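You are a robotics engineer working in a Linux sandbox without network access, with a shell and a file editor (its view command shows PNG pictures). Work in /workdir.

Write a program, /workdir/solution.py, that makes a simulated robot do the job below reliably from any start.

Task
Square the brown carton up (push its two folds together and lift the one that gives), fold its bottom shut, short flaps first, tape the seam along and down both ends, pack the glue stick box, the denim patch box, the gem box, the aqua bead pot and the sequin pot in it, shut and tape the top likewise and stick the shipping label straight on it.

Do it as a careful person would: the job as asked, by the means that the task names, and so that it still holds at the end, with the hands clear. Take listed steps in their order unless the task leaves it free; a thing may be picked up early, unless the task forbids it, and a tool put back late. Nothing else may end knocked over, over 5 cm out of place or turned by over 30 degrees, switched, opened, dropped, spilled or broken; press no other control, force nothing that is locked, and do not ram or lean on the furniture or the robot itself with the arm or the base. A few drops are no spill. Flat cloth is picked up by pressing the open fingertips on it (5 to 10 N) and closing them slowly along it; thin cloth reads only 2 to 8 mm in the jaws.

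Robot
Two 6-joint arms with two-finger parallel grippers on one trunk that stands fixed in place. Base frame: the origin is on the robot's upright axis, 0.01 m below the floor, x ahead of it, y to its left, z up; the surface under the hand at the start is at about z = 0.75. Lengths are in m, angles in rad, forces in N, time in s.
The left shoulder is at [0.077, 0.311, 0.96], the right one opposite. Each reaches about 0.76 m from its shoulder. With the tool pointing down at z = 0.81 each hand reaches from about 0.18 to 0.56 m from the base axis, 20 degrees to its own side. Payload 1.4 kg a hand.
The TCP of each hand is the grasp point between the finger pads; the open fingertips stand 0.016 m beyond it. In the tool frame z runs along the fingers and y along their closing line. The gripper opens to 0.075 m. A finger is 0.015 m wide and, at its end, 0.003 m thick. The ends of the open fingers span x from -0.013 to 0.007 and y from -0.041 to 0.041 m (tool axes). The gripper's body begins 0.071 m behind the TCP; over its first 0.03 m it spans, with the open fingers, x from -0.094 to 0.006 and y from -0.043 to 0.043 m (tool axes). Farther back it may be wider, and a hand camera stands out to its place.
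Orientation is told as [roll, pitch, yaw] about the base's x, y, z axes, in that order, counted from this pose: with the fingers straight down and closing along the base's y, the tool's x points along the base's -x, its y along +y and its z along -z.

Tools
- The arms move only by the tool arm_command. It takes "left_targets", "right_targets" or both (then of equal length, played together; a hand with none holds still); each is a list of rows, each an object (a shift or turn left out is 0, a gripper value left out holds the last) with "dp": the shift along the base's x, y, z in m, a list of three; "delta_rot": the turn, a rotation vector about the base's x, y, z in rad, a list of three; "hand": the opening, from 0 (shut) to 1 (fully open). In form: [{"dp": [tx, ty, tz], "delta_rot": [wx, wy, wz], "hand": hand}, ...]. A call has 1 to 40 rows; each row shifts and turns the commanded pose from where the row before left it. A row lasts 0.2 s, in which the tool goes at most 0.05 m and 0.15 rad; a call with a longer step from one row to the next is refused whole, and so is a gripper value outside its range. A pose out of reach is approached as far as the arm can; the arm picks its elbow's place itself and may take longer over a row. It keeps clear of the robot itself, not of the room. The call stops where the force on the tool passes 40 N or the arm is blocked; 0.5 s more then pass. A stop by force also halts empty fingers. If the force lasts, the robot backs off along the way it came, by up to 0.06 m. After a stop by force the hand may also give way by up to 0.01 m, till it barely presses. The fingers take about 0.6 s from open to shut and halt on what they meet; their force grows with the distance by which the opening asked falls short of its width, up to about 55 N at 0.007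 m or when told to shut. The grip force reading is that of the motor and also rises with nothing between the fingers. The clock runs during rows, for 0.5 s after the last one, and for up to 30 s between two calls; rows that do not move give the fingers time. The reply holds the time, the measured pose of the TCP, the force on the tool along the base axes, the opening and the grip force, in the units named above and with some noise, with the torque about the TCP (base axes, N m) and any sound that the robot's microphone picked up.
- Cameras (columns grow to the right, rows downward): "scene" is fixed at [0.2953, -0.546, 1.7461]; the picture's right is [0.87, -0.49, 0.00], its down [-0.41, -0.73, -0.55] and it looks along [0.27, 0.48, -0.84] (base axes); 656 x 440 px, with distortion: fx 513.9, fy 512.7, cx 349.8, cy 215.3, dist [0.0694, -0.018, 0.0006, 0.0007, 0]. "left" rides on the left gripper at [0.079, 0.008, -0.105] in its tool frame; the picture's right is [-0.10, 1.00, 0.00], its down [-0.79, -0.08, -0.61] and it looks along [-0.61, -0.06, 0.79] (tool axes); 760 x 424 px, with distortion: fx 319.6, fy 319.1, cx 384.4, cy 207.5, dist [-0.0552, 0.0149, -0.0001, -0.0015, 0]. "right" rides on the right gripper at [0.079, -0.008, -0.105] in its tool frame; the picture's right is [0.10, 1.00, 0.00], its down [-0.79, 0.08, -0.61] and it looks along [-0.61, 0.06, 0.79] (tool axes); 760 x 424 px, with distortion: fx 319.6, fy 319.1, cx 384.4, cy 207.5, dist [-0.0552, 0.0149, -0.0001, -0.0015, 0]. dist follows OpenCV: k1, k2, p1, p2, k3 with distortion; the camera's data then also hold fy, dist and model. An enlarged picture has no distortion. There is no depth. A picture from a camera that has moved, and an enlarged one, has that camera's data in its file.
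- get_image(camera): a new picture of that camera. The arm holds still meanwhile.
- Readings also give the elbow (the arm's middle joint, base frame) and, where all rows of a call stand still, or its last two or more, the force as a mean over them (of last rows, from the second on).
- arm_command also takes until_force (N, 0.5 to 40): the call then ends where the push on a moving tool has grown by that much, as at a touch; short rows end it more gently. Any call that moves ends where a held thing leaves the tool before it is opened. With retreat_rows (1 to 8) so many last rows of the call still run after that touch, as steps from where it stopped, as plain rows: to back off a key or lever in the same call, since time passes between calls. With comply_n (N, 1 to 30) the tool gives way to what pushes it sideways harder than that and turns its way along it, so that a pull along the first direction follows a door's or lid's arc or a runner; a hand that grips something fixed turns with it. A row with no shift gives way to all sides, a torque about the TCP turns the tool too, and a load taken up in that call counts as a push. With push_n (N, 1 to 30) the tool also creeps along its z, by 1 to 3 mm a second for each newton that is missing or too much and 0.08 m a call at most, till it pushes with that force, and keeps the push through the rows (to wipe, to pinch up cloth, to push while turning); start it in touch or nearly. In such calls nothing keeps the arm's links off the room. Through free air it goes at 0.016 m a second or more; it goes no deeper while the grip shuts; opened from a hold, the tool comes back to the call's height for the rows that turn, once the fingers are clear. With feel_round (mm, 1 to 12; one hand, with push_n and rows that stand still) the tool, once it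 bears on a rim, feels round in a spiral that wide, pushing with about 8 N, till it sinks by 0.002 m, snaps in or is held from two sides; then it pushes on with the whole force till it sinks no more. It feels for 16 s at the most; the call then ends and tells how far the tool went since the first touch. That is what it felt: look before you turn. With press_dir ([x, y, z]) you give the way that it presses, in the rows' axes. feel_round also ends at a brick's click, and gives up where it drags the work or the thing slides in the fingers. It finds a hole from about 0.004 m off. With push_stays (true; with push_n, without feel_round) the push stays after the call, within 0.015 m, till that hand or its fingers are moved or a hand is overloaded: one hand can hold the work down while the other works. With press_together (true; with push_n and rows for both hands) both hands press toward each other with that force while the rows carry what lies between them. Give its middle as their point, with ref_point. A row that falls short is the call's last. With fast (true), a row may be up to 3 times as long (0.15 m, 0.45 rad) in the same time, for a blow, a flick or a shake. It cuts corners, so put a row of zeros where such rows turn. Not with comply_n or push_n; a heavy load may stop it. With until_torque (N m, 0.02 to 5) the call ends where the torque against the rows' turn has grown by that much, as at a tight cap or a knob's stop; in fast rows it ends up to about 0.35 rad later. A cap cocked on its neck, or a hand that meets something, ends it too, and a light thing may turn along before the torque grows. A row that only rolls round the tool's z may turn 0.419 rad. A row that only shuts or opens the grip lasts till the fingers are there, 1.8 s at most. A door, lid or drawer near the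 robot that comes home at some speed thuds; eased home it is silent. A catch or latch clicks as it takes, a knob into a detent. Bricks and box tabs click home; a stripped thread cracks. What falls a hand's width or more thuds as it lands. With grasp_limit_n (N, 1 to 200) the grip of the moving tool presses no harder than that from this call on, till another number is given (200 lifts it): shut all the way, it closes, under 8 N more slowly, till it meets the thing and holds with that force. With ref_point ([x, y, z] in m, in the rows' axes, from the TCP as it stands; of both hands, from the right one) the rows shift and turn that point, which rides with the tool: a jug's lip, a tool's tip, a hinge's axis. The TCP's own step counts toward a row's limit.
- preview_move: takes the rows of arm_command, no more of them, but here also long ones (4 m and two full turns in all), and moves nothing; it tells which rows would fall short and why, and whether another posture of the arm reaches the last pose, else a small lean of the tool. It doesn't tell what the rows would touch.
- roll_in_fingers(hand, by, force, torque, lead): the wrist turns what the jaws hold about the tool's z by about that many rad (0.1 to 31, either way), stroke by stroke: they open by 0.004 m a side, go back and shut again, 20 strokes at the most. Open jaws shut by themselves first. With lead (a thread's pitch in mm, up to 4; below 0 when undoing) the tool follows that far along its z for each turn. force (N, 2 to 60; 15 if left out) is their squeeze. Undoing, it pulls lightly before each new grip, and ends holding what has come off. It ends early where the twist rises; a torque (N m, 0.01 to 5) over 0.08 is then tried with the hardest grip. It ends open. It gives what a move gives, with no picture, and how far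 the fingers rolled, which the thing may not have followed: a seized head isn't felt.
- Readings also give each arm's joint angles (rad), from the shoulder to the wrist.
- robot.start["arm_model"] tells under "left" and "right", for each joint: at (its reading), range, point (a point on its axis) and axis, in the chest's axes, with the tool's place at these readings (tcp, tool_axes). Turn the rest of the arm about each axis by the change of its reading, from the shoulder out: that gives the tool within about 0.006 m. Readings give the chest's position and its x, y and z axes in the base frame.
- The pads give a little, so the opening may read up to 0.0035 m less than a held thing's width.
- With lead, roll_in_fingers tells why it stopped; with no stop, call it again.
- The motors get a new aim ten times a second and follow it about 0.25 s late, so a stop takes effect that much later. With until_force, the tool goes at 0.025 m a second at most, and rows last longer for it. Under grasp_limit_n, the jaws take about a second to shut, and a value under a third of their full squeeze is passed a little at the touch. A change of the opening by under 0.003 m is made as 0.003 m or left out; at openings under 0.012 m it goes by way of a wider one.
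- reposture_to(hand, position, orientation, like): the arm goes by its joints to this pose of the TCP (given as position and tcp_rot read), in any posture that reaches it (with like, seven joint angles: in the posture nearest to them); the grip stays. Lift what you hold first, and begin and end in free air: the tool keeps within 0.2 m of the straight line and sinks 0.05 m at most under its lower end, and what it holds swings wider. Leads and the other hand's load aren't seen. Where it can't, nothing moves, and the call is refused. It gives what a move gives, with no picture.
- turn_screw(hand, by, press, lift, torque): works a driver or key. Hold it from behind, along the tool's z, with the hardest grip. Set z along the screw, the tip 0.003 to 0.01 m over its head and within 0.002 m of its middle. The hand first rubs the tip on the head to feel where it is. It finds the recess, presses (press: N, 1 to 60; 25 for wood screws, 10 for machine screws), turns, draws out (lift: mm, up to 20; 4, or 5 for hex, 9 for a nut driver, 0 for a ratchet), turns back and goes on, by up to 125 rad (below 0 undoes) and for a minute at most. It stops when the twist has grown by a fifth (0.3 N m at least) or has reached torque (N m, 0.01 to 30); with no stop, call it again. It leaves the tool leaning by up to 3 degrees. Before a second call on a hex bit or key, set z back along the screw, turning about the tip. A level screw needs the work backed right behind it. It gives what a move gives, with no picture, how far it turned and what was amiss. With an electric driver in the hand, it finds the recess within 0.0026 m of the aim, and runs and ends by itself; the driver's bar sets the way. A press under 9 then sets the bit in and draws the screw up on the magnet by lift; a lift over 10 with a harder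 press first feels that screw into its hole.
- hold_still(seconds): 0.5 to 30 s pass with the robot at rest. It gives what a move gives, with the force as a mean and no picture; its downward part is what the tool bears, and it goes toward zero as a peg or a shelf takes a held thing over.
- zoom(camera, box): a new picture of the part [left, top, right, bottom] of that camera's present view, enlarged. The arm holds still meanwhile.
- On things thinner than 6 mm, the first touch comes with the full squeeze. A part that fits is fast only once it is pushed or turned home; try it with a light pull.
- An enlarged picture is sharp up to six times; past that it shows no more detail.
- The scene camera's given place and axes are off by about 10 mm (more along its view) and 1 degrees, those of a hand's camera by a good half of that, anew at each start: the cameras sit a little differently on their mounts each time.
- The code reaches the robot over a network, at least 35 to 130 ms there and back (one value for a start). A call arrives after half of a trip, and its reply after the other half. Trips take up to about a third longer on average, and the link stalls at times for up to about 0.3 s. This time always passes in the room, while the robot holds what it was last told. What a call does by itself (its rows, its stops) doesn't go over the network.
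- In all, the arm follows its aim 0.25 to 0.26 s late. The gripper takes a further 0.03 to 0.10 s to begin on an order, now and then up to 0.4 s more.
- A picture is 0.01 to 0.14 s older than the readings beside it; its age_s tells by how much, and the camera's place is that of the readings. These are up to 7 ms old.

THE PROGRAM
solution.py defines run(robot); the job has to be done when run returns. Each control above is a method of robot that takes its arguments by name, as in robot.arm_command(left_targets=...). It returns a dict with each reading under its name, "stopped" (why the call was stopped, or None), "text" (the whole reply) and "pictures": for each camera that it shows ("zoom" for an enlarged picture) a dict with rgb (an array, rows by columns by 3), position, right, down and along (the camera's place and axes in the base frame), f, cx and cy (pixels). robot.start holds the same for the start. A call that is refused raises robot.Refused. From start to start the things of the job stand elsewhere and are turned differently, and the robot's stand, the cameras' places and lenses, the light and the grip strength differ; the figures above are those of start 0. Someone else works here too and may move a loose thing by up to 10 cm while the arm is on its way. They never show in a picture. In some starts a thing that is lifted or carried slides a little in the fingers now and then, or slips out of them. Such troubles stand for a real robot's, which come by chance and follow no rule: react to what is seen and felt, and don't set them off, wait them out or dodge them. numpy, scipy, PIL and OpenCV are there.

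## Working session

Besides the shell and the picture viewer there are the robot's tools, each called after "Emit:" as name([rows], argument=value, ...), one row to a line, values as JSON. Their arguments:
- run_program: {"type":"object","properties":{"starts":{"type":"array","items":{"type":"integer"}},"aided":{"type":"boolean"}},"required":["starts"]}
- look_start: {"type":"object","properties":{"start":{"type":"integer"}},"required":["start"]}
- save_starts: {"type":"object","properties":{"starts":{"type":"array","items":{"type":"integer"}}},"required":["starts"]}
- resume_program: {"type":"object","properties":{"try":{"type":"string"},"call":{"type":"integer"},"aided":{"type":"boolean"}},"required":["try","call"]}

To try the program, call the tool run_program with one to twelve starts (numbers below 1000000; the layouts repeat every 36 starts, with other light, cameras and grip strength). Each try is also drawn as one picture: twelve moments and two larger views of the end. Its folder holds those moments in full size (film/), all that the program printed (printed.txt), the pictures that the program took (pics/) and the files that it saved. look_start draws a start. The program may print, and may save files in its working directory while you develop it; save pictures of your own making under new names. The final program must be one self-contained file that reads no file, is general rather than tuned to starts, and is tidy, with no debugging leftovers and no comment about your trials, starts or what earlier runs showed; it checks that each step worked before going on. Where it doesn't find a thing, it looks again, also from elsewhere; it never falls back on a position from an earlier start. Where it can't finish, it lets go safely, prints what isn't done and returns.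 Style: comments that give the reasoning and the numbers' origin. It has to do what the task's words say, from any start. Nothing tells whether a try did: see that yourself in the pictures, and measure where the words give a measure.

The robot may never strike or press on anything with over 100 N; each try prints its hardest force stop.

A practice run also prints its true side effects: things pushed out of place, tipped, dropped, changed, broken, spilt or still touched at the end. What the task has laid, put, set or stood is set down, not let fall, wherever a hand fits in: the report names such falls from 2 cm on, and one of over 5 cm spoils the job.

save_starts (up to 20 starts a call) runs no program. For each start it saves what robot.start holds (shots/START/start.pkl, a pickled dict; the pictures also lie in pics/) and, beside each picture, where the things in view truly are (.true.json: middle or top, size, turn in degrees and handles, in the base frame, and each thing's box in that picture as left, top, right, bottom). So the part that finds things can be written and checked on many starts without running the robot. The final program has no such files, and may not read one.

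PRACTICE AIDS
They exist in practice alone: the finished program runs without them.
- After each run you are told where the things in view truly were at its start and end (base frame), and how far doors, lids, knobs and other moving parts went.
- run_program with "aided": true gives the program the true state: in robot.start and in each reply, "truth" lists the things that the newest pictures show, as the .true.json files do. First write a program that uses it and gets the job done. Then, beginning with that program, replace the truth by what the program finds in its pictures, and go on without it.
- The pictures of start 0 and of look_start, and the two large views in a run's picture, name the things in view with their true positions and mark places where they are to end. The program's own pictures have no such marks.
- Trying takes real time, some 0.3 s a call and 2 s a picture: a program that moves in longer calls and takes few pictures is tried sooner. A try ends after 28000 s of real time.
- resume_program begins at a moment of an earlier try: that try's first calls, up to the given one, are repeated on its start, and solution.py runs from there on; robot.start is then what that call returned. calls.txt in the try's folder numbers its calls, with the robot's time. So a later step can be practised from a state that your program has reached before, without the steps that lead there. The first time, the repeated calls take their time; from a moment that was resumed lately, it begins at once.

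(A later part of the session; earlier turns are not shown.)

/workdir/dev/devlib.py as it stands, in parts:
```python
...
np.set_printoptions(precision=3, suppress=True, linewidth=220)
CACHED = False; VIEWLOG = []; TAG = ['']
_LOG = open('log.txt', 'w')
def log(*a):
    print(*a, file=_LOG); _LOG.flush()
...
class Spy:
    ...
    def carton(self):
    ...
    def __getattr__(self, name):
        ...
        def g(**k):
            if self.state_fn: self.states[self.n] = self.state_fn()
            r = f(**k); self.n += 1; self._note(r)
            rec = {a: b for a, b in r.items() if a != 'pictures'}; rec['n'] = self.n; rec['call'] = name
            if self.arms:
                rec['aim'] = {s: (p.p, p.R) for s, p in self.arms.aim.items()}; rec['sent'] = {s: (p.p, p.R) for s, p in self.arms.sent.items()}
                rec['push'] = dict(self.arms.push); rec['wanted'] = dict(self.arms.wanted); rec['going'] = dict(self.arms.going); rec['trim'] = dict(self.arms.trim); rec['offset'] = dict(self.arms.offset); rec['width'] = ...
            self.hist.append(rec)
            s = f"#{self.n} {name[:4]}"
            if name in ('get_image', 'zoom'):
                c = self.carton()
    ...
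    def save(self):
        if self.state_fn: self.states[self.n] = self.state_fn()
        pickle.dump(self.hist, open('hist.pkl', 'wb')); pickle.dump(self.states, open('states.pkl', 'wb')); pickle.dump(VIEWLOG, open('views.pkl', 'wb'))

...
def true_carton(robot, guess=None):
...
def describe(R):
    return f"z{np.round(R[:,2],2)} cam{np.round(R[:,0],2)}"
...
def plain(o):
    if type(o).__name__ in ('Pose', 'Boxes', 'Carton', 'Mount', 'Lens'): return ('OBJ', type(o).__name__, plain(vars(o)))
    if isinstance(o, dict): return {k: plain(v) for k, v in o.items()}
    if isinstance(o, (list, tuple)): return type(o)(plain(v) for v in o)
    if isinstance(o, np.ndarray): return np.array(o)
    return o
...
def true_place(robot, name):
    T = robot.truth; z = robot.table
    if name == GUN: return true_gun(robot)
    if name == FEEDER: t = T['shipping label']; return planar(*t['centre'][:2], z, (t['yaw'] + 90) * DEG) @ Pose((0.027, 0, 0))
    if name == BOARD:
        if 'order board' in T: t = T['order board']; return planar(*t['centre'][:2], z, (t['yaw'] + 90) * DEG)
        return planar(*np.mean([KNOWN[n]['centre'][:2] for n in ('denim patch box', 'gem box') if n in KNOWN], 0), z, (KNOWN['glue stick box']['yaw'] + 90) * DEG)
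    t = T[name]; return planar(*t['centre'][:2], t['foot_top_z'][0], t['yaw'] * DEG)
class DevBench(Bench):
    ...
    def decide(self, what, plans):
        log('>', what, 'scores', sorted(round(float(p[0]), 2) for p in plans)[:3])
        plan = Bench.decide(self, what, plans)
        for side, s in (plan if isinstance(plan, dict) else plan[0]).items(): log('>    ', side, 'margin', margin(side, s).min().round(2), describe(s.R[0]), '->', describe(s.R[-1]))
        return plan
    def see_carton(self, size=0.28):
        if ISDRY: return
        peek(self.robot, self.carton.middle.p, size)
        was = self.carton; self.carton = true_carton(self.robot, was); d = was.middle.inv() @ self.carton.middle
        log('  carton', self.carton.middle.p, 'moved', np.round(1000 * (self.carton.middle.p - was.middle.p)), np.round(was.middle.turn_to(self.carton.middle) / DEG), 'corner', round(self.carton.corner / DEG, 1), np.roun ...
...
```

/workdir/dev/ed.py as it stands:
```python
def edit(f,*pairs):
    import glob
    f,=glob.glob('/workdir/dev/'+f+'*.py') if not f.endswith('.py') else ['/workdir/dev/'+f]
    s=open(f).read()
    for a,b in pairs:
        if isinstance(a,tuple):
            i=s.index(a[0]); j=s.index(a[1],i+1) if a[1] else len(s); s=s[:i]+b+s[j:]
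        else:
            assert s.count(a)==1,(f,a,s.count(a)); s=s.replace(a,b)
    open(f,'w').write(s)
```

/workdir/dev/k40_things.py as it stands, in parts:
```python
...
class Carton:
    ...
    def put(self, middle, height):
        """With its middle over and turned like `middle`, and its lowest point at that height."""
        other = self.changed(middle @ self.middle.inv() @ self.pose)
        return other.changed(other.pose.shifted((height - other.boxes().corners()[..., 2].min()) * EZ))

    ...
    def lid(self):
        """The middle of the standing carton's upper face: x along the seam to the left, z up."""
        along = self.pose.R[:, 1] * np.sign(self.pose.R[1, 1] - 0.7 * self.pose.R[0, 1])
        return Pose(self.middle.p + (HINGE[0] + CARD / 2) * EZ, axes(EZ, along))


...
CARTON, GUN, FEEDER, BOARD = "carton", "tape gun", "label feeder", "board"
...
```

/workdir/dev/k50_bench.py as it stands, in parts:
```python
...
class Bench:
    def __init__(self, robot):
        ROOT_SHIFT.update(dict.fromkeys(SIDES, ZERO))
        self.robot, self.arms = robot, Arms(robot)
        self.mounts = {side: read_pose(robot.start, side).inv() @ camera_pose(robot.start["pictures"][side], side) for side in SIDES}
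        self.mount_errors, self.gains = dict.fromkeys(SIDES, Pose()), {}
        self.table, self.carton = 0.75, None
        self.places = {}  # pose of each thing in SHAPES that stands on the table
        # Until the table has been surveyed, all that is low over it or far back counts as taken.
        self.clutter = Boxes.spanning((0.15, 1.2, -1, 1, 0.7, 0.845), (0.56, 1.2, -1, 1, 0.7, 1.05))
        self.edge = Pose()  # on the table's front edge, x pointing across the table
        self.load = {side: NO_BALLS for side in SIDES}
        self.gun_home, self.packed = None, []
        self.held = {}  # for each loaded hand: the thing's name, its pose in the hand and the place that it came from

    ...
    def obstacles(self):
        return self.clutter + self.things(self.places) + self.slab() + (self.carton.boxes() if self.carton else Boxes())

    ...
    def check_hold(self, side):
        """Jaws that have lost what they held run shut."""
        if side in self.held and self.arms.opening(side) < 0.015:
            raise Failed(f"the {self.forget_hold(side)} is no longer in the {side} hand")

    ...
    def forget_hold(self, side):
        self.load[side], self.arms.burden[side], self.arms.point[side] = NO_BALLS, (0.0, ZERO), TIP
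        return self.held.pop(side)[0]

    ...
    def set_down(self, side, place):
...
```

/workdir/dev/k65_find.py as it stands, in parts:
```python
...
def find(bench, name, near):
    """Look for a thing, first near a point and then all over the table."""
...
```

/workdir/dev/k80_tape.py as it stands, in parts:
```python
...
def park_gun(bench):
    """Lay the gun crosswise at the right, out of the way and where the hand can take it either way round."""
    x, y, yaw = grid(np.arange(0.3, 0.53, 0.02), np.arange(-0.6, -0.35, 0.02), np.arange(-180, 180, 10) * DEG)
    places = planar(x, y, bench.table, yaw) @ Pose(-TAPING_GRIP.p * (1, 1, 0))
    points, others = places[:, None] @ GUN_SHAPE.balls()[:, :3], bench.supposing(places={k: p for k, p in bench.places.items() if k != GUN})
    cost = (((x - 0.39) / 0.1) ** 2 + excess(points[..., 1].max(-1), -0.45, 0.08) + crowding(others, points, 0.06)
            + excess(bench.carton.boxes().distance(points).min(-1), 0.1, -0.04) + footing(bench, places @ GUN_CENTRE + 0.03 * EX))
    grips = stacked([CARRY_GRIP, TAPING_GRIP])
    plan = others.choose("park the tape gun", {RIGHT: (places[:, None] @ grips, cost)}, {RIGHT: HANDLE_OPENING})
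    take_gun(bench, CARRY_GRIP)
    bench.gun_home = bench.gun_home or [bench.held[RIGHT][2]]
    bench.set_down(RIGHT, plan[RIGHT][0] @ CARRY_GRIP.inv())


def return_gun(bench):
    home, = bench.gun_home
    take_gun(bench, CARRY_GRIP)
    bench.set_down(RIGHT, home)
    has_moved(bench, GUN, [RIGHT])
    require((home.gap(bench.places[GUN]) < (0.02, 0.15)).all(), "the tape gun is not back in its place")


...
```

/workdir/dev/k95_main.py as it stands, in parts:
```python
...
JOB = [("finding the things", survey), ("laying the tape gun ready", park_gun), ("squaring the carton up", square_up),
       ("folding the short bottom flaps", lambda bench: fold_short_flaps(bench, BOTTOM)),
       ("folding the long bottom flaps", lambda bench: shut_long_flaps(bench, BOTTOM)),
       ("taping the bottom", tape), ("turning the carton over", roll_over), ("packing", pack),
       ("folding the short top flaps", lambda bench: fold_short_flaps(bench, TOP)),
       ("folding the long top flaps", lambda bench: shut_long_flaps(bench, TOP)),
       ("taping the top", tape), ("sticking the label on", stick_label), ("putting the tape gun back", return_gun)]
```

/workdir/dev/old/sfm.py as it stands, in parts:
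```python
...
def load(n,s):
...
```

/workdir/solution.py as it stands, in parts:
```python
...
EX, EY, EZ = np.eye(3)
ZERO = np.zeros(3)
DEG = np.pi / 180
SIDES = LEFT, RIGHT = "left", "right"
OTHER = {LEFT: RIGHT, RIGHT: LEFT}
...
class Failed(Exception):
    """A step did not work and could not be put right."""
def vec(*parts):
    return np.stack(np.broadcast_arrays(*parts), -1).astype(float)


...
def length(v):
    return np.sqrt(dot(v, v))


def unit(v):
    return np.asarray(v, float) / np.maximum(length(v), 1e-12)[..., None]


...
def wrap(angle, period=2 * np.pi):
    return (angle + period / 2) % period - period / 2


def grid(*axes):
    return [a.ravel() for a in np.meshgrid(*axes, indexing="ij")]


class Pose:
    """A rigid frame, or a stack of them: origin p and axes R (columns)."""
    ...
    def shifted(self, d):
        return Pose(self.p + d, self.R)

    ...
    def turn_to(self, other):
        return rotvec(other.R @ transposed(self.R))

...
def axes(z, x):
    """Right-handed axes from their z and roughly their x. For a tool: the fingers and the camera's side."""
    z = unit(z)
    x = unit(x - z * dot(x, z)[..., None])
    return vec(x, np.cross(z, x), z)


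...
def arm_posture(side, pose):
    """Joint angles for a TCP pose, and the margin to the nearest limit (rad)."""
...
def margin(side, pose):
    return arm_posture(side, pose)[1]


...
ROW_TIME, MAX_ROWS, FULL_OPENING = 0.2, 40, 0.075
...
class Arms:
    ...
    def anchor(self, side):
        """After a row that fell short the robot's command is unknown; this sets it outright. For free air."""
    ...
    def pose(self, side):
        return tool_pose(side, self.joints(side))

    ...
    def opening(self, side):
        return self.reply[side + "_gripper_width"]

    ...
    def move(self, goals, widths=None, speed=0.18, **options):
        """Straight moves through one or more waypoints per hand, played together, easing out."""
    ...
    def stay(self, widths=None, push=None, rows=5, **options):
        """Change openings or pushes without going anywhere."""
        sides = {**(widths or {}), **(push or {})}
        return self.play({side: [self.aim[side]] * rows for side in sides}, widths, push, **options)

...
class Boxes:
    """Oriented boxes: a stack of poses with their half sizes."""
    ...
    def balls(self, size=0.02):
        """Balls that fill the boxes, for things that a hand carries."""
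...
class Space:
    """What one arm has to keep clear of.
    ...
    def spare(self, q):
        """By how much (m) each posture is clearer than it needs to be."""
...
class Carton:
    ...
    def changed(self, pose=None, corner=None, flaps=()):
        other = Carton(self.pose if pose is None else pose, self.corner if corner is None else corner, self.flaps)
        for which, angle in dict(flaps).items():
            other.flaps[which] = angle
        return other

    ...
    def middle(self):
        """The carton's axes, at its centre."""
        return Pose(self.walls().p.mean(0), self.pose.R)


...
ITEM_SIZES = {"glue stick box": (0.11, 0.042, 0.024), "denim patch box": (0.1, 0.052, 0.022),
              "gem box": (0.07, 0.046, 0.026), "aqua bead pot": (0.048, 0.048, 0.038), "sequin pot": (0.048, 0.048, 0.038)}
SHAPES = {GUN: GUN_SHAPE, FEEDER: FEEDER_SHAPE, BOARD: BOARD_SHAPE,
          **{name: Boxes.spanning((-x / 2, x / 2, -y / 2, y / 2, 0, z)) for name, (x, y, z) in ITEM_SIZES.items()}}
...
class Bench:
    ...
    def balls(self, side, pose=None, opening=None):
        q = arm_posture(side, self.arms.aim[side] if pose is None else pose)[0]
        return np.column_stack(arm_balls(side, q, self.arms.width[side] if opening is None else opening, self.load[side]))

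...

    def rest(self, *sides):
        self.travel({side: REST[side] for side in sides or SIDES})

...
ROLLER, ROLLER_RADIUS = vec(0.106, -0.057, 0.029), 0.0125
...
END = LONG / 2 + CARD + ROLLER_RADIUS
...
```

```bash
cd /workdir && cat dev/util.py dev/vw.py dev/mont.py; echo ----; cat dev/stubs.py; ls runs | tail -14; ls runs/059_start0; ls dev/cal; du -sh runs; df -h /workdir | tail -1
```

```text
import sys,glob,json,pickle,os
sys.path.insert(0,'/workdir/dev')
for _f in sorted(glob.glob('/workdir/dev/k[0-9]*.py')): exec(compile(open(_f).read(),_f,'exec'))
from PIL import Image
np.set_printoptions(precision=3,suppress=True,linewidth=200)
def loadpic(f):
    c=json.load(open(f[:-4]+'.json')); c={k:(np.array(v) if isinstance(v,list) else v) for k,v in c.items()}
    c['rgb']=np.array(Image.open(f).convert('RGB')); return c
def rundir(n,s=None):
    return sorted(glob.glob(f'/workdir/runs/{int(n):03d}_start'+('*' if s is None else str(s))))[0]
def hist(n,s=None): return pickle.load(open(rundir(n,s)+'/hist.pkl','rb'))
def save(im,f='/workdir/dev/m.png'): Image.fromarray(im).save(f)
exec(open('/workdir/dev/off.py').read())
import time
_src=open('/workdir/dev/devlib.py').read()
exec(_src[_src.index('def true_flat'):_src.index('OFFSETS =')]); exec(_src[_src.index('def plain'):_src.index('class DevBench')])
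log=print
class TR:
    def __init__(s,truth,table): s.truth=truth; s.seen=set(truth); s.table=table
def bench_at(n,s,call=None):
    S=pickle.load(open(rundir(n,s)+'/states.pkl','rb')); b=bench0(); vars(b).update(unplain(S[max(k for k in S if call is None or k<=call)])); return b
def run_views(n,s,sel=None):
    d=rundir(n,s); L=pickle.load(open(d+'/views.pkl','rb')); H=hist(n,s); b=bench_at(n,s)
    shots=[h for h in H if h['call'] in('get_image','zoom')]
    fs=sorted(glob.glob(d+'/pics/*.png'),key=lambda f:int(os.path.basename(f).split('_')[0]))[-len(shots):]
    F={h['n']:(f,h) for h,f in zip(shots,fs)}; V=[]
    off=H[-1]['offset']; ROOT_SHIFT.update(H[-1].get('root',{}))
    if int(n)==59:
        E,b.features=pickle.load(open(f'/workdir/dev/cal/cal{s}.pkl','rb')); off={}
        for k,x in zip(SIDES,E): off[k],b.mount_errors[k],ROOT_SHIFT[k]=x[:6],nudge(x[6:12]),x[12:]
    run_views.bench=b
    for e in L:
        if sel and not sel(e): continue
        f,h=F[e['n']]; k=e['side']
        v=View(loadpic(f),k,{m:q+off[m]-h['offset'][m] for m,q in((k,e['q']),(OTHER[k],e['other']))},e['opening'],b.mounts[k]@b.mount_errors[k]); v.e=e; v.file=f; V.append(v)
    return V
def survey_truth(V):
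    T={}
    for v in V: T.update(v.e['truth'])
    z=np.mean([T[k]['foot_top_z'][0] for k in ('order board','label feeder') if k in T]+[T['gem box']['centre'][2]-0.021,T['shipping label']['centre'][2]-0.0753,T['brown carton back wall']['centre'][2]-0.0115])
    r=TR(T,z); return z,true_carton(r),{k:true_place(r,k) for k in SHAPES}
def draw(v,boxes,col=(255,0,255),im=None,k=1):
    im=v.rgb.copy() if im is None else im
    for c in v.project(boxes.corners()):
        for i in range(8):
            for j in (1,2,4):
                if not i&j and np.abs(c[[i,i|j]]).max()<5000: cv2.line(im,*[tuple(np.int32(((c[m]+.5)*k-.5)*16)) for m in (i,i|j)],col,1,cv2.LINE_AA,4)
    return im
def ortho(V,frame,x,y,res,pick='median'):
    P=frame@vec(np.arange(*x,res)[::-1,None],np.arange(*y,res)[None,::-1],0); out=[]
    for v in V:
        px=v.project(P).astype(np.float32); im=cv2.remap(v.rgb,px,None,cv2.INTER_LINEAR).astype(np.float32)
        u,w=px[...,0],px[...,1]; ok=(u>1)&(u<758)&(w>1)&(w<400)&(w<165+1.5*np.abs(u-385))&(unit(v.pose.p-P)@frame.R[:,2]>0.6); im[~ok]=np.nan; out.append(im)
    import warnings; warnings.simplefilter('ignore')
    return np.nan_to_num(np.nanmedian(out,0)).astype(np.uint8)
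def colour_views(V,gain=None,z=0.74):
    gain=gain or {k:white_balance([v for v in V if v.side==k][:14],z) for k in SIDES}
    for v in V: name_colours(v,gain[v.side])
    return gain
def draw_parts(v,parts,im=None,k=1,col=(255,0,255)):
    im=cv2.resize(v.rgb,None,fx=k,fy=k) if im is None else im
    for p in outline(v,parts)[3]: cv2.circle(im,tuple(np.int32(((p+.5)*k-.5)*16)),14,col,-1,cv2.LINE_AA,4)
    return im
PAL={HIDDEN:(0,0,0),MIXED:(0,255,255),DARK:(70,70,70),WHITE:(255,255,255),TABLETOP:(120,170,140),GREEN:(0,200,0),BROWN:(160,110,60),ORANGE:(255,130,0),YELLOW:(255,255,0),RED:(255,0,0),PINK:(255,120,200),PURPLE:(140,0,200),BLUE:(0,60,255)}
def painted(v):
    im=np.zeros_like(v.rgb)
    for k,c in PAL.items(): im[v.colours==k]=c
    return im
def crop(im,px,w=120,h=90,k=2):
    u,t=np.int32(px); u=np.clip(u,w//2,im.shape[1]-w//2); t=np.clip(t,h//2,im.shape[0]-h//2)
    return cv2.resize(im[t-h//2:t+h//2,u-w//2:u+w//2],None,fx=k,fy=k,interpolation=cv2.INTER_NEAREST)
import sys,glob
from PIL import Image,ImageDraw
# usage: mont.py run [pattern|n,n,..] [cols] [width]
d=sorted(glob.glob(f'/workdir/runs/{sys.argv[1]}*'))[-1]
pat=sys.argv[2] if len(sys.argv)>2 else ''
cols=int(sys.argv[3]) if len(sys.argv)>3 else 3
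w=int(sys.argv[4]) if len(sys.argv)>4 else 520
fs=sorted(glob.glob(d+'/pics/*.png'),key=lambda f:(int(f.split('/')[-1].split('_')[0]),f))
num=lambda f:int(f.split('/')[-1].split('_')[0])
if pat and pat[0].isdigit():
    if '-' in pat:
        a,b=map(int,pat.split('-')); fs=[f for f in fs if a<=num(f)<=b]
    else: fs=[f for f in fs if num(f) in list(map(int,pat.split(',')))]
else: fs=[f for f in fs if pat in f.split('/')[-1] and num(f)>0]
if not fs: Image.new("RGB",(8,8)).save("/workdir/dev/m.png"); sys.exit()
h=int(w*(0.67 if any(Image.open(f).width==656 for f in fs) else 0.56))
W=Image.new('RGB',(w*cols,h*((len(fs)+cols-1)//cols)))
for i,f in enumerate(fs):
    im=Image.open(f).convert('RGB'); im=im.resize((w,int(im.height*w/im.width)),Image.LANCZOS)
    ImageDraw.Draw(im).text((3,3),f.split('/')[-1][:-4],fill=(255,0,0))
    W.paste(im,(w*(i%cols),h*(i//cols)))
W.save('/workdir/dev/m.png')
----
057_start28
058_start28
059_start0
059_start1
059_start10
059_start11
059_start2
059_start3
059_start4
059_start5
059_start6
059_start7
059_start8
059_start9
calls.txt
film
film.png
hist.pkl
log.txt
pics
points.pkl
printed.txt
solution.py
states.pkl
views.pkl
bench0.pkl
bench1.pkl
bench10.pkl
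bench11.pkl
bench2.pkl
bench3.pkl
bench4.pkl
bench5.pkl
bench6.pkl
bench7.pkl
bench8.pkl
bench9.pkl
cal0.pkl
cal1.pkl
cal10.pkl
cal11.pkl
cal2.pkl
cal3.pkl
cal4.pkl
cal5.pkl
cal6.pkl
cal7.pkl
cal8.pkl
cal9.pkl
709M	runs
/dev/vda        252G  2.3G   79G   3% /
```

```bash
cd /workdir && timeout 570 dev/S 1,12 $(seq 0 11)
```

```text
0 park-tape-gun:0.0 take-tape-gun:0.0 | squar-up:2.1 | carry:4.1! fold-short-flaps:0.2 fold-short-flaps:0.3 (0.44,-0.06,0)m0.01!| carry:0.2 fold-long-flap:0.3 shut-long-flap:0.1 shut-long-flap:0.3 (0.46,-0.08,35)| take-tape-gun:0.0 tape-seam:0.4 | turn-over:1.3 | carry:0.5 bend-flaps-out:0.4 pack-gem-box:0.3 pack-aqua-bead-pot:0.7 pack-denim-patch-box:0.9 pack-glue-stick-box:1.0 pack-sequi-pot:2.1 (0.40,-0.04,56)| carry:0.0 fold-short-flaps:1.0 | fold-long-flap:0.2 shut-long-flap:0.1 shut-long-flap:0.3 (0.46,-0.08,35)| take-tape-gun:0.0 tape-seam:0.2 | stick-label-on:0.9 press-label-on:0.4 FAILED the right hand has no clear way to [ 0.27 -0.46  1.02] T930 cpu24
1 park-tape-gun:0.0 take-tape-gun:0.0 | squar-up:5.4! | carry:2.3 fold-short-flaps:0.1 fold-short-flaps:0.3 (0.44,-0.00,0)| carry:0.2 fold-long-flap:0.3 shut-long-flap:0.1 shut-long-flap:0.3 (0.46,-0.02,42)| take-tape-gun:0.0 tape-seam:0.3 | turn-over:1.6 | carry:0.4 bend-flaps-out:0.3 pack-sequi-pot:0.1 pack-gem-box:0.3 pack-denim-patch-box:0.5 pack-aqua-bead-pot:0.7 pack-glue-stick-box:0.9 (0.42,-0.00,42)| carry:0.0 fold-short-flaps:1.9 | fold-long-flap:0.3 shut-long-flap:0.2 shut-long-flap:0.2 (0.46,0.04,49)| take-tape-gun:0.0 tape-seam:0.2 | stick-label-on:1.9 press-label-on:0.0 press-label-on:0.6 press-label-on:0.6 | take-tape-gun:0.0 | T1020 cpu28
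2 park-tape-gun:0.0 take-tape-gun:0.0 | squar-up:1.9 | carry:1.2 fold-short-flaps:0.1 fold-short-flaps:0.3 (0.44,0.00,0)| carry:0.2 fold-long-flap:0.3 shut-long-flap:0.1 shut-long-flap:0.3 (0.46,-0.02,42)| take-tape-gun:0.0 tape-seam:0.3 | turn-over:1.5 | carry:0.2 bend-flaps-out:0.3 pack-gem-box:0.3 pack-denim-patch-box:0.5 pack-aqua-bead-pot:0.7 pack-glue-stick-box:0.9 pack-sequi-pot:1.8 (0.42,0.00,42)| carry:0.0 fold-short-flaps:0.8 | fold-long-flap:0.3 shut-long-flap:0.1 shut-long-flap:0.4 (0.46,-0.10,28)| take-tape-gun:0.0 tape-seam:0.2 | stick-label-on:1.5 press-label-on:0.1 press-label-on:0.6 press-label-on:0.6 | take-tape-gun:0.0 | T1003 cpu29
3 park-tape-gun:0.0 take-tape-gun:0.0 | squar-up:1.4 | carry:2.3 fold-short-flaps:0.2 fold-short-flaps:0.3 (0.44,-0.08,0)| carry:0.2 fold-long-flap:0.3 shut-long-flap:0.1 shut-long-flap:0.3 (0.46,-0.08,35)| take-tape-gun:0.0 tape-seam:0.4 | turn-over:1.3 | carry:0.2 bend-flaps-out:0.5 pack-sequi-pot:0.1 pack-gem-box:0.3 pack-denim-patch-box:0.5 pack-aqua-bead-pot:0.7 pack-glue-stick-box:2.6 (0.38,-0.04,63)| carry:4.0! carry:4.0! carry:4.0! carry:4.0! carry:4.0! FAILED the carton can't be brought to where the hands reach it T650 cpu33
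4 park-tape-gun:0.0 take-tape-gun:0.0 | squar-up:2.0 | carry:4.6! carry:0.2 fold-short-flaps:0.3 fold-short-flaps:0.3 (0.46,-0.10,0)| carry:0.3 fold-long-flap:0.5 shut-long-flap:0.1 shut-long-flap:0.4 (0.46,-0.12,28)| take-tape-gun:0.0 tape-seam:0.5 | turn-over:1.2 | FAILED there is no room for the carton T436 cpu14
5 park-tape-gun:0.0 take-tape-gun:0.0 | squar-up:2.4 | carry:3.0 fold-short-flaps:0.1 fold-short-flaps:0.3 (0.44,0.00,0)m-0.04!| carry:0.2 fold-long-flap:0.3 shut-long-flap:0.1 shut-long-flap:0.3 (0.46,-0.02,42)| take-tape-gun:0.0 tape-seam:0.3 | turn-over:1.5 | carry:0.2 bend-flaps-out:0.3 pack-sequi-pot:0.1 pack-gem-box:0.3 pack-denim-patch-box:0.5 pack-aqua-bead-pot:0.7 pack-glue-stick-box:1.1 (0.42,0.00,42)| fold-short-flaps:1.0 | fold-long-flap:0.2 shut-long-flap:0.2 shut-long-flap:0.2 (0.42,0.00,42)| take-tape-gun:0.0 tape-seam:0.6 | stick-label-on:1.0 press-label-on:0.0 press-label-on:0.4 press-label-on:0.4 | take-tape-gun:0.0 | T983 cpu23
6 park-tape-gun:0.0 take-tape-gun:0.0 | squar-up:1.8 | carry:4.7! carry:0.1 fold-short-flaps:0.2 fold-short-flaps:0.3 (0.44,-0.04,0)| carry:0.2 fold-long-flap:0.3 shut-long-flap:0.1 shut-long-flap:0.3 (0.46,-0.06,35)| take-tape-gun:0.0 tape-seam:0.4 | turn-over:1.2 | carry:0.2 bend-flaps-out:0.2 pack-gem-box:0.3 pack-aqua-bead-pot:0.7 pack-sequi-pot:1.8 pack-denim-patch-box:5.5! pack-glue-stick-box:6.9! (0.42,-0.06,42)| fold-short-flaps:0.9 | fold-long-flap:0.2 shut-long-flap:0.2 shut-long-flap:0.2 (0.42,-0.06,42)| take-tape-gun:0.0 tape-seam:0.6 | stick-label-on:0.7 press-label-on:0.1 press-label-on:0.5 press-label-on:0.5 | take-tape-gun:0.0 | T995 cpu23
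7 park-tape-gun:0.0 take-tape-gun:0.0 | squar-up:22.3! m-0.26!| carry:0.6 fold-short-flaps:0.1 fold-short-flaps:0.3 (0.44,-0.00,0)m-0.11!| carry:0.2 fold-long-flap:0.3 shut-long-flap:0.1 shut-long-flap:0.3 (0.46,-0.02,42)| take-tape-gun:0.0 tape-seam:0.3 | turn-over:1.6 | carry:0.5 bend-flaps-out:0.3 pack-sequi-pot:0.1 pack-gem-box:0.4 pack-denim-patch-box:0.5 pack-aqua-bead-pot:0.7 pack-glue-stick-box:0.9 (0.42,-0.00,42)| carry:0.0 fold-short-flaps:1.9 | fold-long-flap:0.3 shut-long-flap:0.2 shut-long-flap:0.2 (0.46,0.04,49)| take-tape-gun:0.0 tape-seam:0.2 | stick-label-on:3.3 press-label-on:0.0 press-label-on:0.6 press-label-on:0.6 | take-tape-gun:0.0 | T1016 cpu29
8 park-tape-gun:0.0 take-tape-gun:0.0 | squar-up:1.5 | carry:2.3 fold-short-flaps:0.1 fold-short-flaps:0.3 (0.44,0.00,0)| carry:0.2 fold-long-flap:0.3 shut-long-flap:0.1 shut-long-flap:0.3 (0.46,-0.02,42)| take-tape-gun:0.0 tape-seam:0.3 | turn-over:1.5 | carry:0.2 bend-flaps-out:0.3 pack-sequi-pot:0.1 pack-aqua-bead-pot:0.7 pack-gem-box:0.7 pack-glue-stick-box:1.0 pack-denim-patch-box:1.0 (0.42,-0.02,42)| fold-short-flaps:1.0 | fold-long-flap:0.2 shut-long-flap:0.2 shut-long-flap:0.2 (0.42,-0.02,42)| take-tape-gun:0.0 tape-seam:0.6 | stick-label-on:1.3 press-label-on:0.0 press-label-on:0.4 press-label-on:0.4 | take-tape-gun:0.0 | T997 cpu29
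9 park-tape-gun:0.0 take-tape-gun:0.0 | squar-up:2.1 | carry:3.6 fold-short-flaps:0.1 fold-short-flaps:0.3 (0.44,0.00,0)| carry:0.2 fold-long-flap:0.3 shut-long-flap:0.1 shut-long-flap:0.3 (0.46,-0.06,35)| take-tape-gun:0.0 tape-seam:0.4 | turn-over:1.4 | carry:2.2 bend-flaps-out:0.3 pack-denim-patch-box:0.4 pack-aqua-bead-pot:0.7 pack-gem-box:0.8 pack-glue-stick-box:0.9 reach-sequi-pot:0.2 pack-sequi-pot:0.4 (0.42,0.00,42)| fold-short-flaps:1.0 | fold-long-flap:0.2 shut-long-flap:0.2 shut-long-flap:0.2 (0.42,0.00,42)| take-tape-gun:0.0 tape-seam:1.1 | stick-label-on:40.0! FAILED there is no way to stick the label on T888 cpu44
10 park-tape-gun:0.0 take-tape-gun:0.0 | squar-up:2.2 | carry:2.3 fold-short-flaps:0.2 fold-short-flaps:0.3 (0.44,-0.02,0)| carry:0.2 fold-long-flap:0.3 shut-long-flap:0.1 shut-long-flap:0.3 (0.46,-0.04,35)| take-tape-gun:0.0 tape-seam:0.4 | turn-over:1.3 | carry:0.3 bend-flaps-out:0.3 pack-sequi-pot:0.1 pack-gem-box:0.3 pack-aqua-bead-pot:0.8 pack-glue-stick-box:1.3 pack-denim-patch-box:4.5! (0.42,-0.04,42)m-0.04!| fold-short-flaps:0.9 | fold-long-flap:0.2 shut-long-flap:0.2 shut-long-flap:0.2 (0.42,-0.04,42)| take-tape-gun:0.0 tape-seam:0.7 | stick-label-on:4.6! press-label-on:0.0 press-label-on:0.4 press-label-on:0.4 | take-tape-gun:0.0 | T1001 cpu28
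11 park-tape-gun:0.0 take-tape-gun:0.0 | squar-up:2.6 | carry:2.5 fold-short-flaps:0.1 fold-short-flaps:0.3 (0.44,0.00,0)| carry:0.2 fold-long-flap:0.3 shut-long-flap:0.1 shut-long-flap:0.3 (0.46,-0.02,42)| take-tape-gun:0.0 tape-seam:0.3 | turn-over:1.6 | carry:1.1 bend-flaps-out:0.3 pack-sequi-pot:0.1 pack-gem-box:0.3 pack-denim-patch-box:0.5 pack-aqua-bead-pot:0.7 pack-glue-stick-box:0.9 (0.42,-0.00,42)| carry:0.4 fold-short-flaps:0.7 | fold-long-flap:0.2 shut-long-flap:0.3 shut-long-flap:0.3 (0.42,-0.08,28)| take-tape-gun:0.0 tape-seam:0.2 | stick-label-on:7.6! press-label-on:0.1 press-label-on:0.4 press-label-on:0.4 | take-tape-gun:0.0 | T1011 cpu49
```

```bash
cd /workdir && (nohup dev/S 1,12 $(seq 12 35) > /tmp/sim_b.txt 2>&1 &) ; python3 - <<'E'
exec(open('/workdir/dev/ed.py').read())
s=open('/workdir/dev/k95_main.py').read()
s+='''TRIES = 3


def back_off(bench):
    """Stop pushing, put back what is held, let go and bring both hands to rest, as far as that goes."""
    arms = bench.arms
    for side in SIDES:
        arms.stay(push={side: ZERO}, rows=2)
        arms.anchor(side)
    for side in sorted(SIDES, key=lambda side: side in bench.held):
        try:
            if side not in bench.held:
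                arms.stay({side: min(arms.opening(side) + 0.012, FULL_OPENING)}, rows=1)
            bench.withdraw(side)
            if side in bench.held:
                bench.set_down(side, bench.held[side][2])
            bench.rest(side)
        except (Failed, bench.robot.Refused) as trouble:
            print(f"While backing off: {trouble}.")


def look_again(bench):
    """After a mishap, see how the carton stands and where anything that was lost has got to."""
    find_carton(bench)
    for name in SHAPES:
        if name not in (*bench.places, *bench.packed):
            find(bench, name, bench.lost_at)


def attempt(bench, what, step):
    for again in range(TRIES):
        try:
            if again and step is not survey:
                look_again(bench)
            step(bench)
            return True
        except (Failed, bench.robot.Refused) as trouble:
            print(f"While {what}: {trouble}.")
            back_off(bench)
    return False


def run(robot):
    bench = Bench(robot)
    left_over = list(itertools.dropwhile(lambda step: attempt(bench, *step), JOB))
    if bench.gun_home is not None and not attempt(bench, *TIDYING):
        left_over.append(TIDYING)
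    back_off(bench)
    print("Not done: " + ", ".join(what for what, _ in left_over) + "." if left_over else "The carton is packed, taped and labelled.")
'''
open('/workdir/dev/k95_main.py','w').write(s)
edit('k95',(''', ("sticking the label on", stick_label), ("putting the tape gun back", return_gun)]
''',''', ("sticking the label on", stick_label)]
TIDYING = "putting the tape gun back", return_gun
'''))
edit('k80',('''    bench.gun_home = bench.gun_home or [bench.held[RIGHT][2]]
''','''    if bench.gun_home is None:
        bench.gun_home = bench.held[RIGHT][2]
'''),('''    home, = bench.gun_home
''','''    home = bench.gun_home
'''))
edit('k50',('''        self.gun_home, self.packed = None, []
''','''        self.gun_home, self.packed, self.lost_at = None, [], None
'''),('''            raise Failed(f"the {self.forget_hold(side)} is no longer''','''            self.lost_at = self.arms.aim[side].p
            raise Failed(f"the {self.forget_hold(side)} is no longer'''),
('''    def rest(self, *sides):''','''    def withdraw(self, side):
        """Draw a hand straight away from whatever it is at, upward or backward."""
        here = self.arms.aim[side]
        ways = unit(vec(*grid(*[(-1, 0, 1)] * 3)) + 0.6 * (EZ - here.R[:, 2]))
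        strokes = here.shifted(ways[:, None] * vec(0.02, 0.04, 0.06)[:, None])
        space = Space(side, self.obstacles(), Boxes(), self.balls(OTHER[side]), self.arms.opening(side), self.load[side])
        q, room = arm_posture(side, strokes)
        if space.spare(arm_posture(side, here)[0]) < 0.005:
            merit = np.minimum(space.spare(q), 0.01).mean(1) + np.minimum(room.min(1), 0) + 0.005 * ways @ (EZ - here.R[:, 2])
            self.arms.move({side: strokes[merit.argmax()]}, speed=0.06)

    def rest(self, *sides):'''))
edit('devlib.py',("            if self.state_fn: self.states[self.n] = self.state_fn()\n            r = f","            if self.state_fn and name == 'hold_still': self.states[self.n] = self.state_fn()\n            r = f"),
("pickle.dump(VIEWLOG, open('views.pkl', 'wb'))","pickle.dump(VIEWLOG, open('views.pkl', 'wb')); pickle.dump(EVENTS, open('events.pkl', 'wb'))"),
("CACHED = False; VIEWLOG = []","CACHED = False; EVENTS = []; VIEWLOG = []"),
(("        log('>', what, 'scores'","    def see_carton"),'''        sc = min(float(p[0]) for p in plans)
        if not what.startswith('look') or sc > 6: log('>' if sc > 3 else '-', what, round(sc, 1))
        plan = Bench.decide(self, what, plans)
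        if not what.startswith('look'):
            for side, s in (plan if isinstance(plan, dict) else plan[0]).items(): log('-    ', side, 'margin', margin(side, s).min().round(2), describe(s.R[0]), '->', describe(s.R[-1]))
        return plan
'''))
open('/workdir/dev/job.py','w').write('''
# ---- whole job with vision checked against (and, with SUBST, mended by) the truth ----
SUBST = True; LAST = 12; FIRST = None
def print(*a): log('>P', *a)
def mm(v): return np.round(1000 * np.asarray(v)).astype(int)
def fresh(robot, n0):
    robot.seen = set().union(*[e['truth'] for e in VIEWLOG[n0:]]); return robot.seen
def truth_carton(b, n0, guess):
    r = b.robot
    if sum(k.startswith('brown carton') for k in fresh(r, n0)) < 4: return None
    t = true_carton(r, guess.changed(guess.pose.shifted(-b.off))); return t.changed(t.pose.shifted(b.off))
def differ(a, t):
    d, w, f = a.middle.p - t.middle.p, length(a.middle.turn_to(t.middle)) / DEG, (a.flaps - t.flaps) / DEG
    c = (a.corner - t.corner) / DEG
    return f"d{mm(d)} r{w:.0f} c{c:.0f} f{np.round(f[:, :].ravel()[np.abs(f).argmax()]):.0f}@{np.abs(f).argmax()}", length(d[:2]) > 0.012 or w > 6 or abs(c) > 8 or np.abs(f).max() > 14
def show(c):
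    m = c.middle.p
    return f"({m[0]:.3f},{m[1]:.3f},{c.lid.yaw / DEG - 90:.0f}) up{c.up} c{c.corner / DEG:.0f} " + ' '.join(','.join(f'{a / DEG:.0f}' for a in e) for e in c.flaps)
_find_carton, _has_moved, _locate, _check_gun = find_carton, has_moved, locate, check_gun_in_hand
def find_carton(b, *g):
    n0, exp, err, views = len(VIEWLOG), b.carton, None, []
    try: views = _find_carton(b, *g)
    except Failed as e: err = e
    t = truth_carton(b, n0, exp)
    EVENTS.append(dict(kind='carton', n=b.robot.n, views=(n0, len(VIEWLOG)), exp=plain(exp), guesses=plain(g), got=plain(b.carton), truth=plain(t), step=b.step, state=b.robot.state_fn()))
    if t is not None:
        text, bad = differ(b.carton, t)
        log(f'> #{b.robot.n} C', show(t), '| moved', differ(t, exp)[0], '| seen', text, 'BAD' * int(bad), err or '')
        if SUBST and (bad or err):
            t.flaps[(exp.flaps == np.pi / 2) & (np.abs(t.flaps - np.pi / 2) < 0.1)] = np.pi / 2
            if t.up is not None: t = t.put(Pose(t.middle.p, axes(t.pose.R[:, 2] * (1, 1, 0), EZ * t.pose.R[2, 0])), b.table)
            b.carton, err = t, None
    if err: raise err
    return views
def has_moved(b, name, sides):
    n0, exp = len(VIEWLOG), b.carton; st = b.robot.state_fn()
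    out = _has_moved(b, name, sides)
    EVENTS.append(dict(kind='moved', name=name, n=b.robot.n, views=(n0, n0 + (len(sides) or 2)), out=out, step=b.step, state=st))
    if out: log(f'> #{b.robot.n} has_moved', name)
    return out
def locate(b, name, views, near, reach=None):
    ok = _locate(b, name, views, near, reach)
    if hasattr(b, 'off') and b.robot.truth:
        t = true_place(b.robot, name).shifted(b.off); p = b.places.get(name, t); d = p.p - t.p
        w = 0 if 'pot' in name else wrap(p.yaw - t.yaw, np.pi if name in ITEM_SIZES else 2 * np.pi) / DEG
        log('>' if not ok or length(d) > 0.006 or abs(w) > 4 else '-', f'#{b.robot.n} locate', name, ok, mm(d), round(w))
    return ok
def check_gun_in_hand(b):
    was = b.held[RIGHT][1] if RIGHT in b.held else None; n0 = len(VIEWLOG); st = b.robot.state_fn()
    _check_gun(b); now = b.held[RIGHT][1]
    EVENTS.append(dict(kind='gun', n=b.robot.n, views=(n0, len(VIEWLOG)), step=b.step, state=st))
    s = ''
    if 'red tape gun' in fresh(b.robot, n0): s = 'handle err ' + str(mm(b.arms.pose(RIGHT) @ now @ (-0.129, -0.027, 0.029) - b.off - b.robot.truth['red tape gun']['handles'][0]))
    log(f'> #{b.robot.n} gun roller', mm(now @ ROLLER - was @ ROLLER), s)
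def experiment(robot, A):
    b = DevBench(robot, A)
    for k, step in list(enumerate(JOB + [TIDYING]))[getattr(b, 'step', 0) if FIRST is None else FIRST:LAST + 1]:
        b.step = k; robot.states[robot.n] = robot.state_fn(); log(f'> STEP {k} #{robot.n} t={A.reply["t"]:.0f}')
        ok = attempt(b, *step)
        if k == 0 and ok and robot.truth:
            robot.seen = set(robot.truth); d = {n: p.p - true_place(robot, n).p for n, p in b.places.items()}; d[CARTON] = b.carton.middle.p - true_carton(robot).middle.p
            b.off = vec(*np.median(list(d.values()), 0)[:2], d[CARTON][2])
            log('> off', mm(b.off), 'worst', max((mm(length((v - b.off)[:2])), n) for n, v in d.items()))
        if not ok: log('> GAVE UP', k); break
    else: b.step = LAST + 1; log(f'> END #{robot.n} t={A.reply["t"]:.0f}')
    if LAST == 12 and ok: back_off(b)
''')
open('/workdir/dev/J','w').write('''#!/bin/bash
# J "python settings" start [run call]
cd /workdir; echo "$1" > dev/set.py; python3 dev/build.py job.py,set.py $2 $3 $4 && python3 -m pyflakes solution.py 2>/dev/null | grep -i undefined
''')
E
chmod +x dev/J; dev/J "LAST=12" 0; python3 -c "import pyflakes" ; wc solution.py
```

```text
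  2341  16312 131446 solution.pyTraceback (most recent call last):
  File "<string>", line 1, in <module>
    import pyflakes
ModuleNotFoundError: No module named 'pyflakes'
```

```bash
cd /workdir && cat > dev/names.py <<'E'
import dis,builtins,os,tempfile,sys
src=open('/workdir/solution.py').read(); os.chdir(tempfile.mkdtemp()); code=compile(src,'solution.py','exec'); G={}; exec(code,G)
used=set()
def walk(c):
    for i in dis.get_instructions(c):
        if i.opname in('LOAD_GLOBAL','LOAD_NAME'):
            used.add(i.argval)
            if i.opname=='LOAD_GLOBAL' and i.argval not in G and not hasattr(builtins,i.argval): print('undefined',i.argval,'in',c.co_name)
    for k in c.co_consts:
        if hasattr(k,'co_code'): walk(k)
walk(code)
if len(sys.argv)>1: print('unused',[k for k in G if k not in used and k not in('run','__builtins__','__doc__')])
E
sed -i 's#python3 -m pyflakes.*#python3 dev/names.py#' dev/J; dev/J "LAST=12" 0
```

```text
(no output)
```

Emit:
run_program(starts=[2,8], aided=true)

```text
start 2: the program crashed; ended at 0 s after 0 calls; force stops 0; side effects: none; picture: runs/060_start2/film.png
truly, at the start (base frame, m): brown carton middle [0.448, 0.097, 0.743], turned -87.0 degrees; glue stick box middle [0.389, 0.377, 0.761], turned 85.0 degrees; brown carton inside top [0.403, 0.095, 0.83], turned -87.0 degrees; denim patch box middle [0.469, 0.37, 0.76], turned 85.0 degrees; gem box middle [0.55, 0.363, 0.762], turned 85.0 degrees; aqua bead pot middle [0.624, 0.312, 0.768], turned 85.0 degrees; sequin pot middle [0.632, 0.401, 0.768], turned 85.0 degrees; shipping label middle [0.67, -0.236, 0.816], turned -87.0 degrees; brown carton front bottom flap middle [0.354, 0.092, 0.743], turned to 0.0 degrees (shut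 90.0, open 0.0); brown carton back bottom flap middle [0.363, -0.077, 0.753], turned to 0.0 degrees (shut 90.0, open 0.0); brown carton left bottom flap middle [0.356, 0.128, 0.75], turned to 0.0 degrees (shut 90.0, open 0.0); brown carton right bottom flap middle [0.369, -0.112, 0.746], turned to -0.0 degrees (shut 90.0, open 0.0); brown carton back wall middle [0.457, -0.072, 0.753], turned to 178.0 degrees (shut 90.0, open 0.0); brown carton left wall middle [0.446, 0.132, 0.75], turned to 2.0 degrees (shut 90.0, open 0.0); brown carton right wall middle [0.459, -0.108, 0.746], turned to 2.0 degrees (shut 90.0, open 0.0); brown carton front top flap middle [0.541, 0.102, 0.743], turned to 0.0 degrees (shut 90.0, open 0.0)
truly, at the end (base frame, m): brown carton middle [0.448, 0.097, 0.743], turned -87.0 degrees; glue stick box middle [0.389, 0.377, 0.761], turned 85.0 degrees; brown carton inside top [0.403, 0.095, 0.83], turned -87.0 degrees; denim patch box middle [0.469, 0.37, 0.76], turned 85.0 degrees; gem box middle [0.55, 0.363, 0.762], turned 85.0 degrees; aqua bead pot middle [0.624, 0.312, 0.768], turned 85.0 degrees; sequin pot middle [0.632, 0.401, 0.768], turned 85.0 degrees; shipping label middle [0.67, -0.236, 0.816], turned -87.0 degrees; brown carton front bottom flap middle [0.354, 0.092, 0.743], turned to 0.0 degrees (shut 90.0, open 0.0); brown carton back bottom flap middle [0.363, -0.077, 0.753], turned to 0.0 degrees (shut 90.0, open 0.0); brown carton left bottom flap middle [0.356, 0.128, 0.75], turned to 0.0 degrees (shut 90.0, open 0.0); brown carton right bottom flap middle [0.369, -0.112, 0.746], turned to -0.0 degrees (shut 90.0, open 0.0); brown carton back wall middle [0.457, -0.072, 0.753], turned to 178.0 degrees (shut 90.0,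 open 0.0); brown carton left wall middle [0.446, 0.132, 0.75], turned to 2.0 degrees (shut 90.0, open 0.0); brown carton right wall middle [0.459, -0.108, 0.746], turned to 2.0 degrees (shut 90.0, open 0.0); brown carton front top flap middle [0.541, 0.102, 0.743], turned to 0.0 degrees (shut 90.0, open 0.0)
truly, parts that move: brown carton front bottom flap turns from 90 (shut) to 0 (open) degrees: 0 at the start, 0 to 0 on the way, 0 at the end; brown carton back bottom flap turns from 90 (shut) to 0 (open) degrees: 0 at the start, 0 to 0 on the way, 0 at the end; brown carton left bottom flap turns from 90 (shut) to 0 (open) degrees: 0 at the start, 0 to 0 on the way, 0 at the end; brown carton right bottom flap turns from 90 (shut) to 0 (open) degrees: -0 at the start, -0 to -0 on the way, -0 at the end; brown carton back wall turns from 90 (shut) to 0 (open) degrees: 178 at the start, 178 to 178 on the way, 178 at the end; brown carton left wall turns from 90 (shut) to 0 (open) degrees: 2 at the start, 2 to 2 on the way, 2 at the end; brown carton right wall turns from 90 (shut) to 0 (open) degrees: 2 at the start, 2 to 2 on the way, 2 at the end; brown carton front top flap turns from 90 (shut) to 0 (open) degrees: 0 at the start, 0 to 0 on the way, 0 at the end
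Traceback (most recent call last):
  File "solution.py", line 2206, in run
    experiment(spy, arms)
    ~~~~~~~~~~^^^^^^^^^^^
  File "solution.py", line 2332, in experiment
    b.step = k; robot.states[robot.n] = robot.state_fn(); log(f'> STEP {k} #{robot.n} t={A.reply["t"]:.0f}')
                                                          ~~~^^^^^^^^^^^^^^^^^^^^^^^^^^^^^^^^^^^^^^^^^^^^^^^
  File "solution.py", line 2088, in log
    print(*a, file=_LOG); _LOG.flush()
    ~~~~~^^^^^^^^^^^^^^^
TypeError: print() got an unexpected keyword argument 'file'

During handling of the above exception, another exception occurred:

Traceback (most recent call last):
  File "solution.py", line 2208, in run
    log(traceback.format_exc()); print([l.strip()[:150] for l in traceback.format_exc().split('\n') if l.strip() and '^^' not in l and 'File' not in l][2:][-4:])
    ~~~^^^^^^^^^^^^^^^^^^^^^^^^
  File "solution.py", line 2088, in log
    print(*a, file=_LOG); _LOG.flush()
    ~~~~~^^^^^^^^^^^^^^^
TypeError: print() got an unexpected keyword argument 'file'

start 8: the program crashed; ended at 0 s after 0 calls; force stops 0; side effects: none; picture: runs/060_start8/film.png
truly, at the start (base frame, m): brown carton middle [0.377, -0.063, 0.742], turned -107.0 degrees; glue stick box middle [0.287, 0.245, 0.76], turned 92.0 degrees; brown carton inside top [0.335, -0.05, 0.829], turned -107.0 degrees; denim patch box middle [0.367, 0.247, 0.759], turned 92.0 degrees; gem box middle [0.449, 0.25, 0.761], turned 92.0 degrees; aqua bead pot middle [0.528, 0.207, 0.767], turned 92.0 degrees; sequin pot middle [0.525, 0.297, 0.767], turned 92.0 degrees; shipping label middle [0.582, -0.371, 0.815], turned -87.0 degrees; brown carton back bottom flap middle [0.238, -0.199,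 0.752], turned to 0.0 degrees (shut 90.0, open 0.0); brown carton back wall middle [0.328, -0.226, 0.752], turned to 178.0 degrees (shut 90.0, open 0.0); brown carton front bottom flap middle [0.287, -0.036, 0.742], turned to 0.0 degrees (shut 90.0, open 0.0); brown carton left bottom flap middle [0.301, -0.004, 0.749], turned to 0.0 degrees (shut 90.0, open 0.0); brown carton left wall middle [0.387, -0.03, 0.749], turned to 2.0 degrees (shut 90.0, open 0.0); brown carton right bottom flap middle [0.231, -0.233, 0.745], turned to -0.0 degrees (shut 90.0, open 0.0); brown carton right wall middle [0.317, -0.26, 0.745], turned to 2.0 degrees (shut 90.0, open 0.0); brown carton back top flap middle [0.418, -0.253, 0.752], turned to 0.0 degrees (shut 90.0, open 0.0)
truly, at the end (base frame, m): brown carton middle [0.377, -0.063, 0.742], turned -107.0 degrees; glue stick box middle [0.287, 0.245, 0.76], turned 92.0 degrees; brown carton inside top [0.335, -0.05, 0.829], turned -107.0 degrees; denim patch box middle [0.367, 0.247, 0.759], turned 92.0 degrees; gem box middle [0.449, 0.25, 0.761], turned 92.0 degrees; aqua bead pot middle [0.528, 0.207, 0.767], turned 92.0 degrees; sequin pot middle [0.525, 0.297, 0.767], turned 92.0 degrees; shipping label middle [0.582, -0.371, 0.815], turned -87.0 degrees; brown carton back bottom flap middle [0.238, -0.199, 0.752], turned to 0.0 degrees (shut 90.0, open 0.0); brown carton back wall middle [0.328, -0.226, 0.752], turned to 178.0 degrees (shut 90.0, open 0.0); brown carton front bottom flap middle [0.287, -0.036, 0.742], turned to 0.0 degrees (shut 90.0, open 0.0); brown carton left bottom flap middle [0.301, -0.004, 0.749], turned to 0.0 degrees (shut 90.0, open 0.0); brown carton left wall middle [0.387, -0.03, 0.749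], turned to 2.0 degrees (shut 90.0, open 0.0); brown carton right bottom flap middle [0.231, -0.233, 0.745], turned to -0.0 degrees (shut 90.0, open 0.0); brown carton right wall middle [0.317, -0.26, 0.745], turned to 2.0 degrees (shut 90.0, open 0.0); brown carton back top flap middle [0.418, -0.253, 0.752], turned to 0.0 degrees (shut 90.0, open 0.0)
truly, parts that move: brown carton back bottom flap turns from 90 (shut) to 0 (open) degrees: 0 at the start, 0 to 0 on the way, 0 at the end; brown carton back wall turns from 90 (shut) to 0 (open) degrees: 178 at the start, 178 to 178 on the way, 178 at the end; brown carton front bottom flap turns from 90 (shut) to 0 (open) degrees: 0 at the start, 0 to 0 on the way, 0 at the end; brown carton left bottom flap turns from 90 (shut) to 0 (open) degrees: 0 at the start, 0 to 0 on the way, 0 at the end; brown carton left wall turns from 90 (shut) to 0 (open) degrees: 2 at the start, 2 to 2 on the way, 2 at the end; brown carton right bottom flap turns from 90 (shut) to 0 (open) degrees: -0 at the start, -0 to -0 on the way, -0 at the end; brown carton right wall turns from 90 (shut) to 0 (open) degrees: 2 at the start, 2 to 2 on the way, 2 at the end; brown carton back top flap turns from 90 (shut) to 0 (open) degrees: 0 at the start, 0 to 0 on the way, 0 at the end
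Traceback (most recent call last):
  File "solution.py", line 2206, in run
    experiment(spy, arms)
    ~~~~~~~~~~^^^^^^^^^^^
  File "solution.py", line 2332, in experiment
    b.step = k; robot.states[robot.n] = robot.state_fn(); log(f'> STEP {k} #{robot.n} t={A.reply["t"]:.0f}')
                                                          ~~~^^^^^^^^^^^^^^^^^^^^^^^^^^^^^^^^^^^^^^^^^^^^^^^
  File "solution.py", line 2088, in log
    print(*a, file=_LOG); _LOG.flush()
    ~~~~~^^^^^^^^^^^^^^^
TypeError: print() got an unexpected keyword argument 'file'

During handling of the above exception, another exception occurred:

Traceback (most recent call last):
  File "solution.py", line 2208, in run
    log(traceback.format_exc()); print([l.strip()[:150] for l in traceback.format_exc().split('\n') if l.strip() and '^^' not in l and 'File' not in l][2:][-4:])
    ~~~^^^^^^^^^^^^^^^^^^^^^^^^
  File "solution.py", line 2088, in log
    print(*a, file=_LOG); _LOG.flush()
    ~~~~~^^^^^^^^^^^^^^^
TypeError: print() got an unexpected keyword argument 'file'
```

```bash
cd /workdir && python3 - <<'E'
exec(open('/workdir/dev/ed.py').read())
edit('devlib.py',("    print(*a, file=_LOG); _LOG.flush()","    _print(*a, file=_LOG); _LOG.flush()"),("_LOG = open(","_print = print\n_LOG = open("),("log(traceback.format_exc()); print(","log(traceback.format_exc()); _print("))
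E
dev/J "LAST=12" 0; python3 dev/dry.py 2 | tail
```

```text
> STEP 0 #0 t=0
>P While finding the things: the carton can't be seen.
>P While finding the things: the carton can't be seen.
>P While finding the things: the carton can't be seen.
> GAVE UP 0
dry calls 414 worst margin (np.float64(-0.039), 340, 'right', array([ 0.347, -0.247,  1.127]))
```

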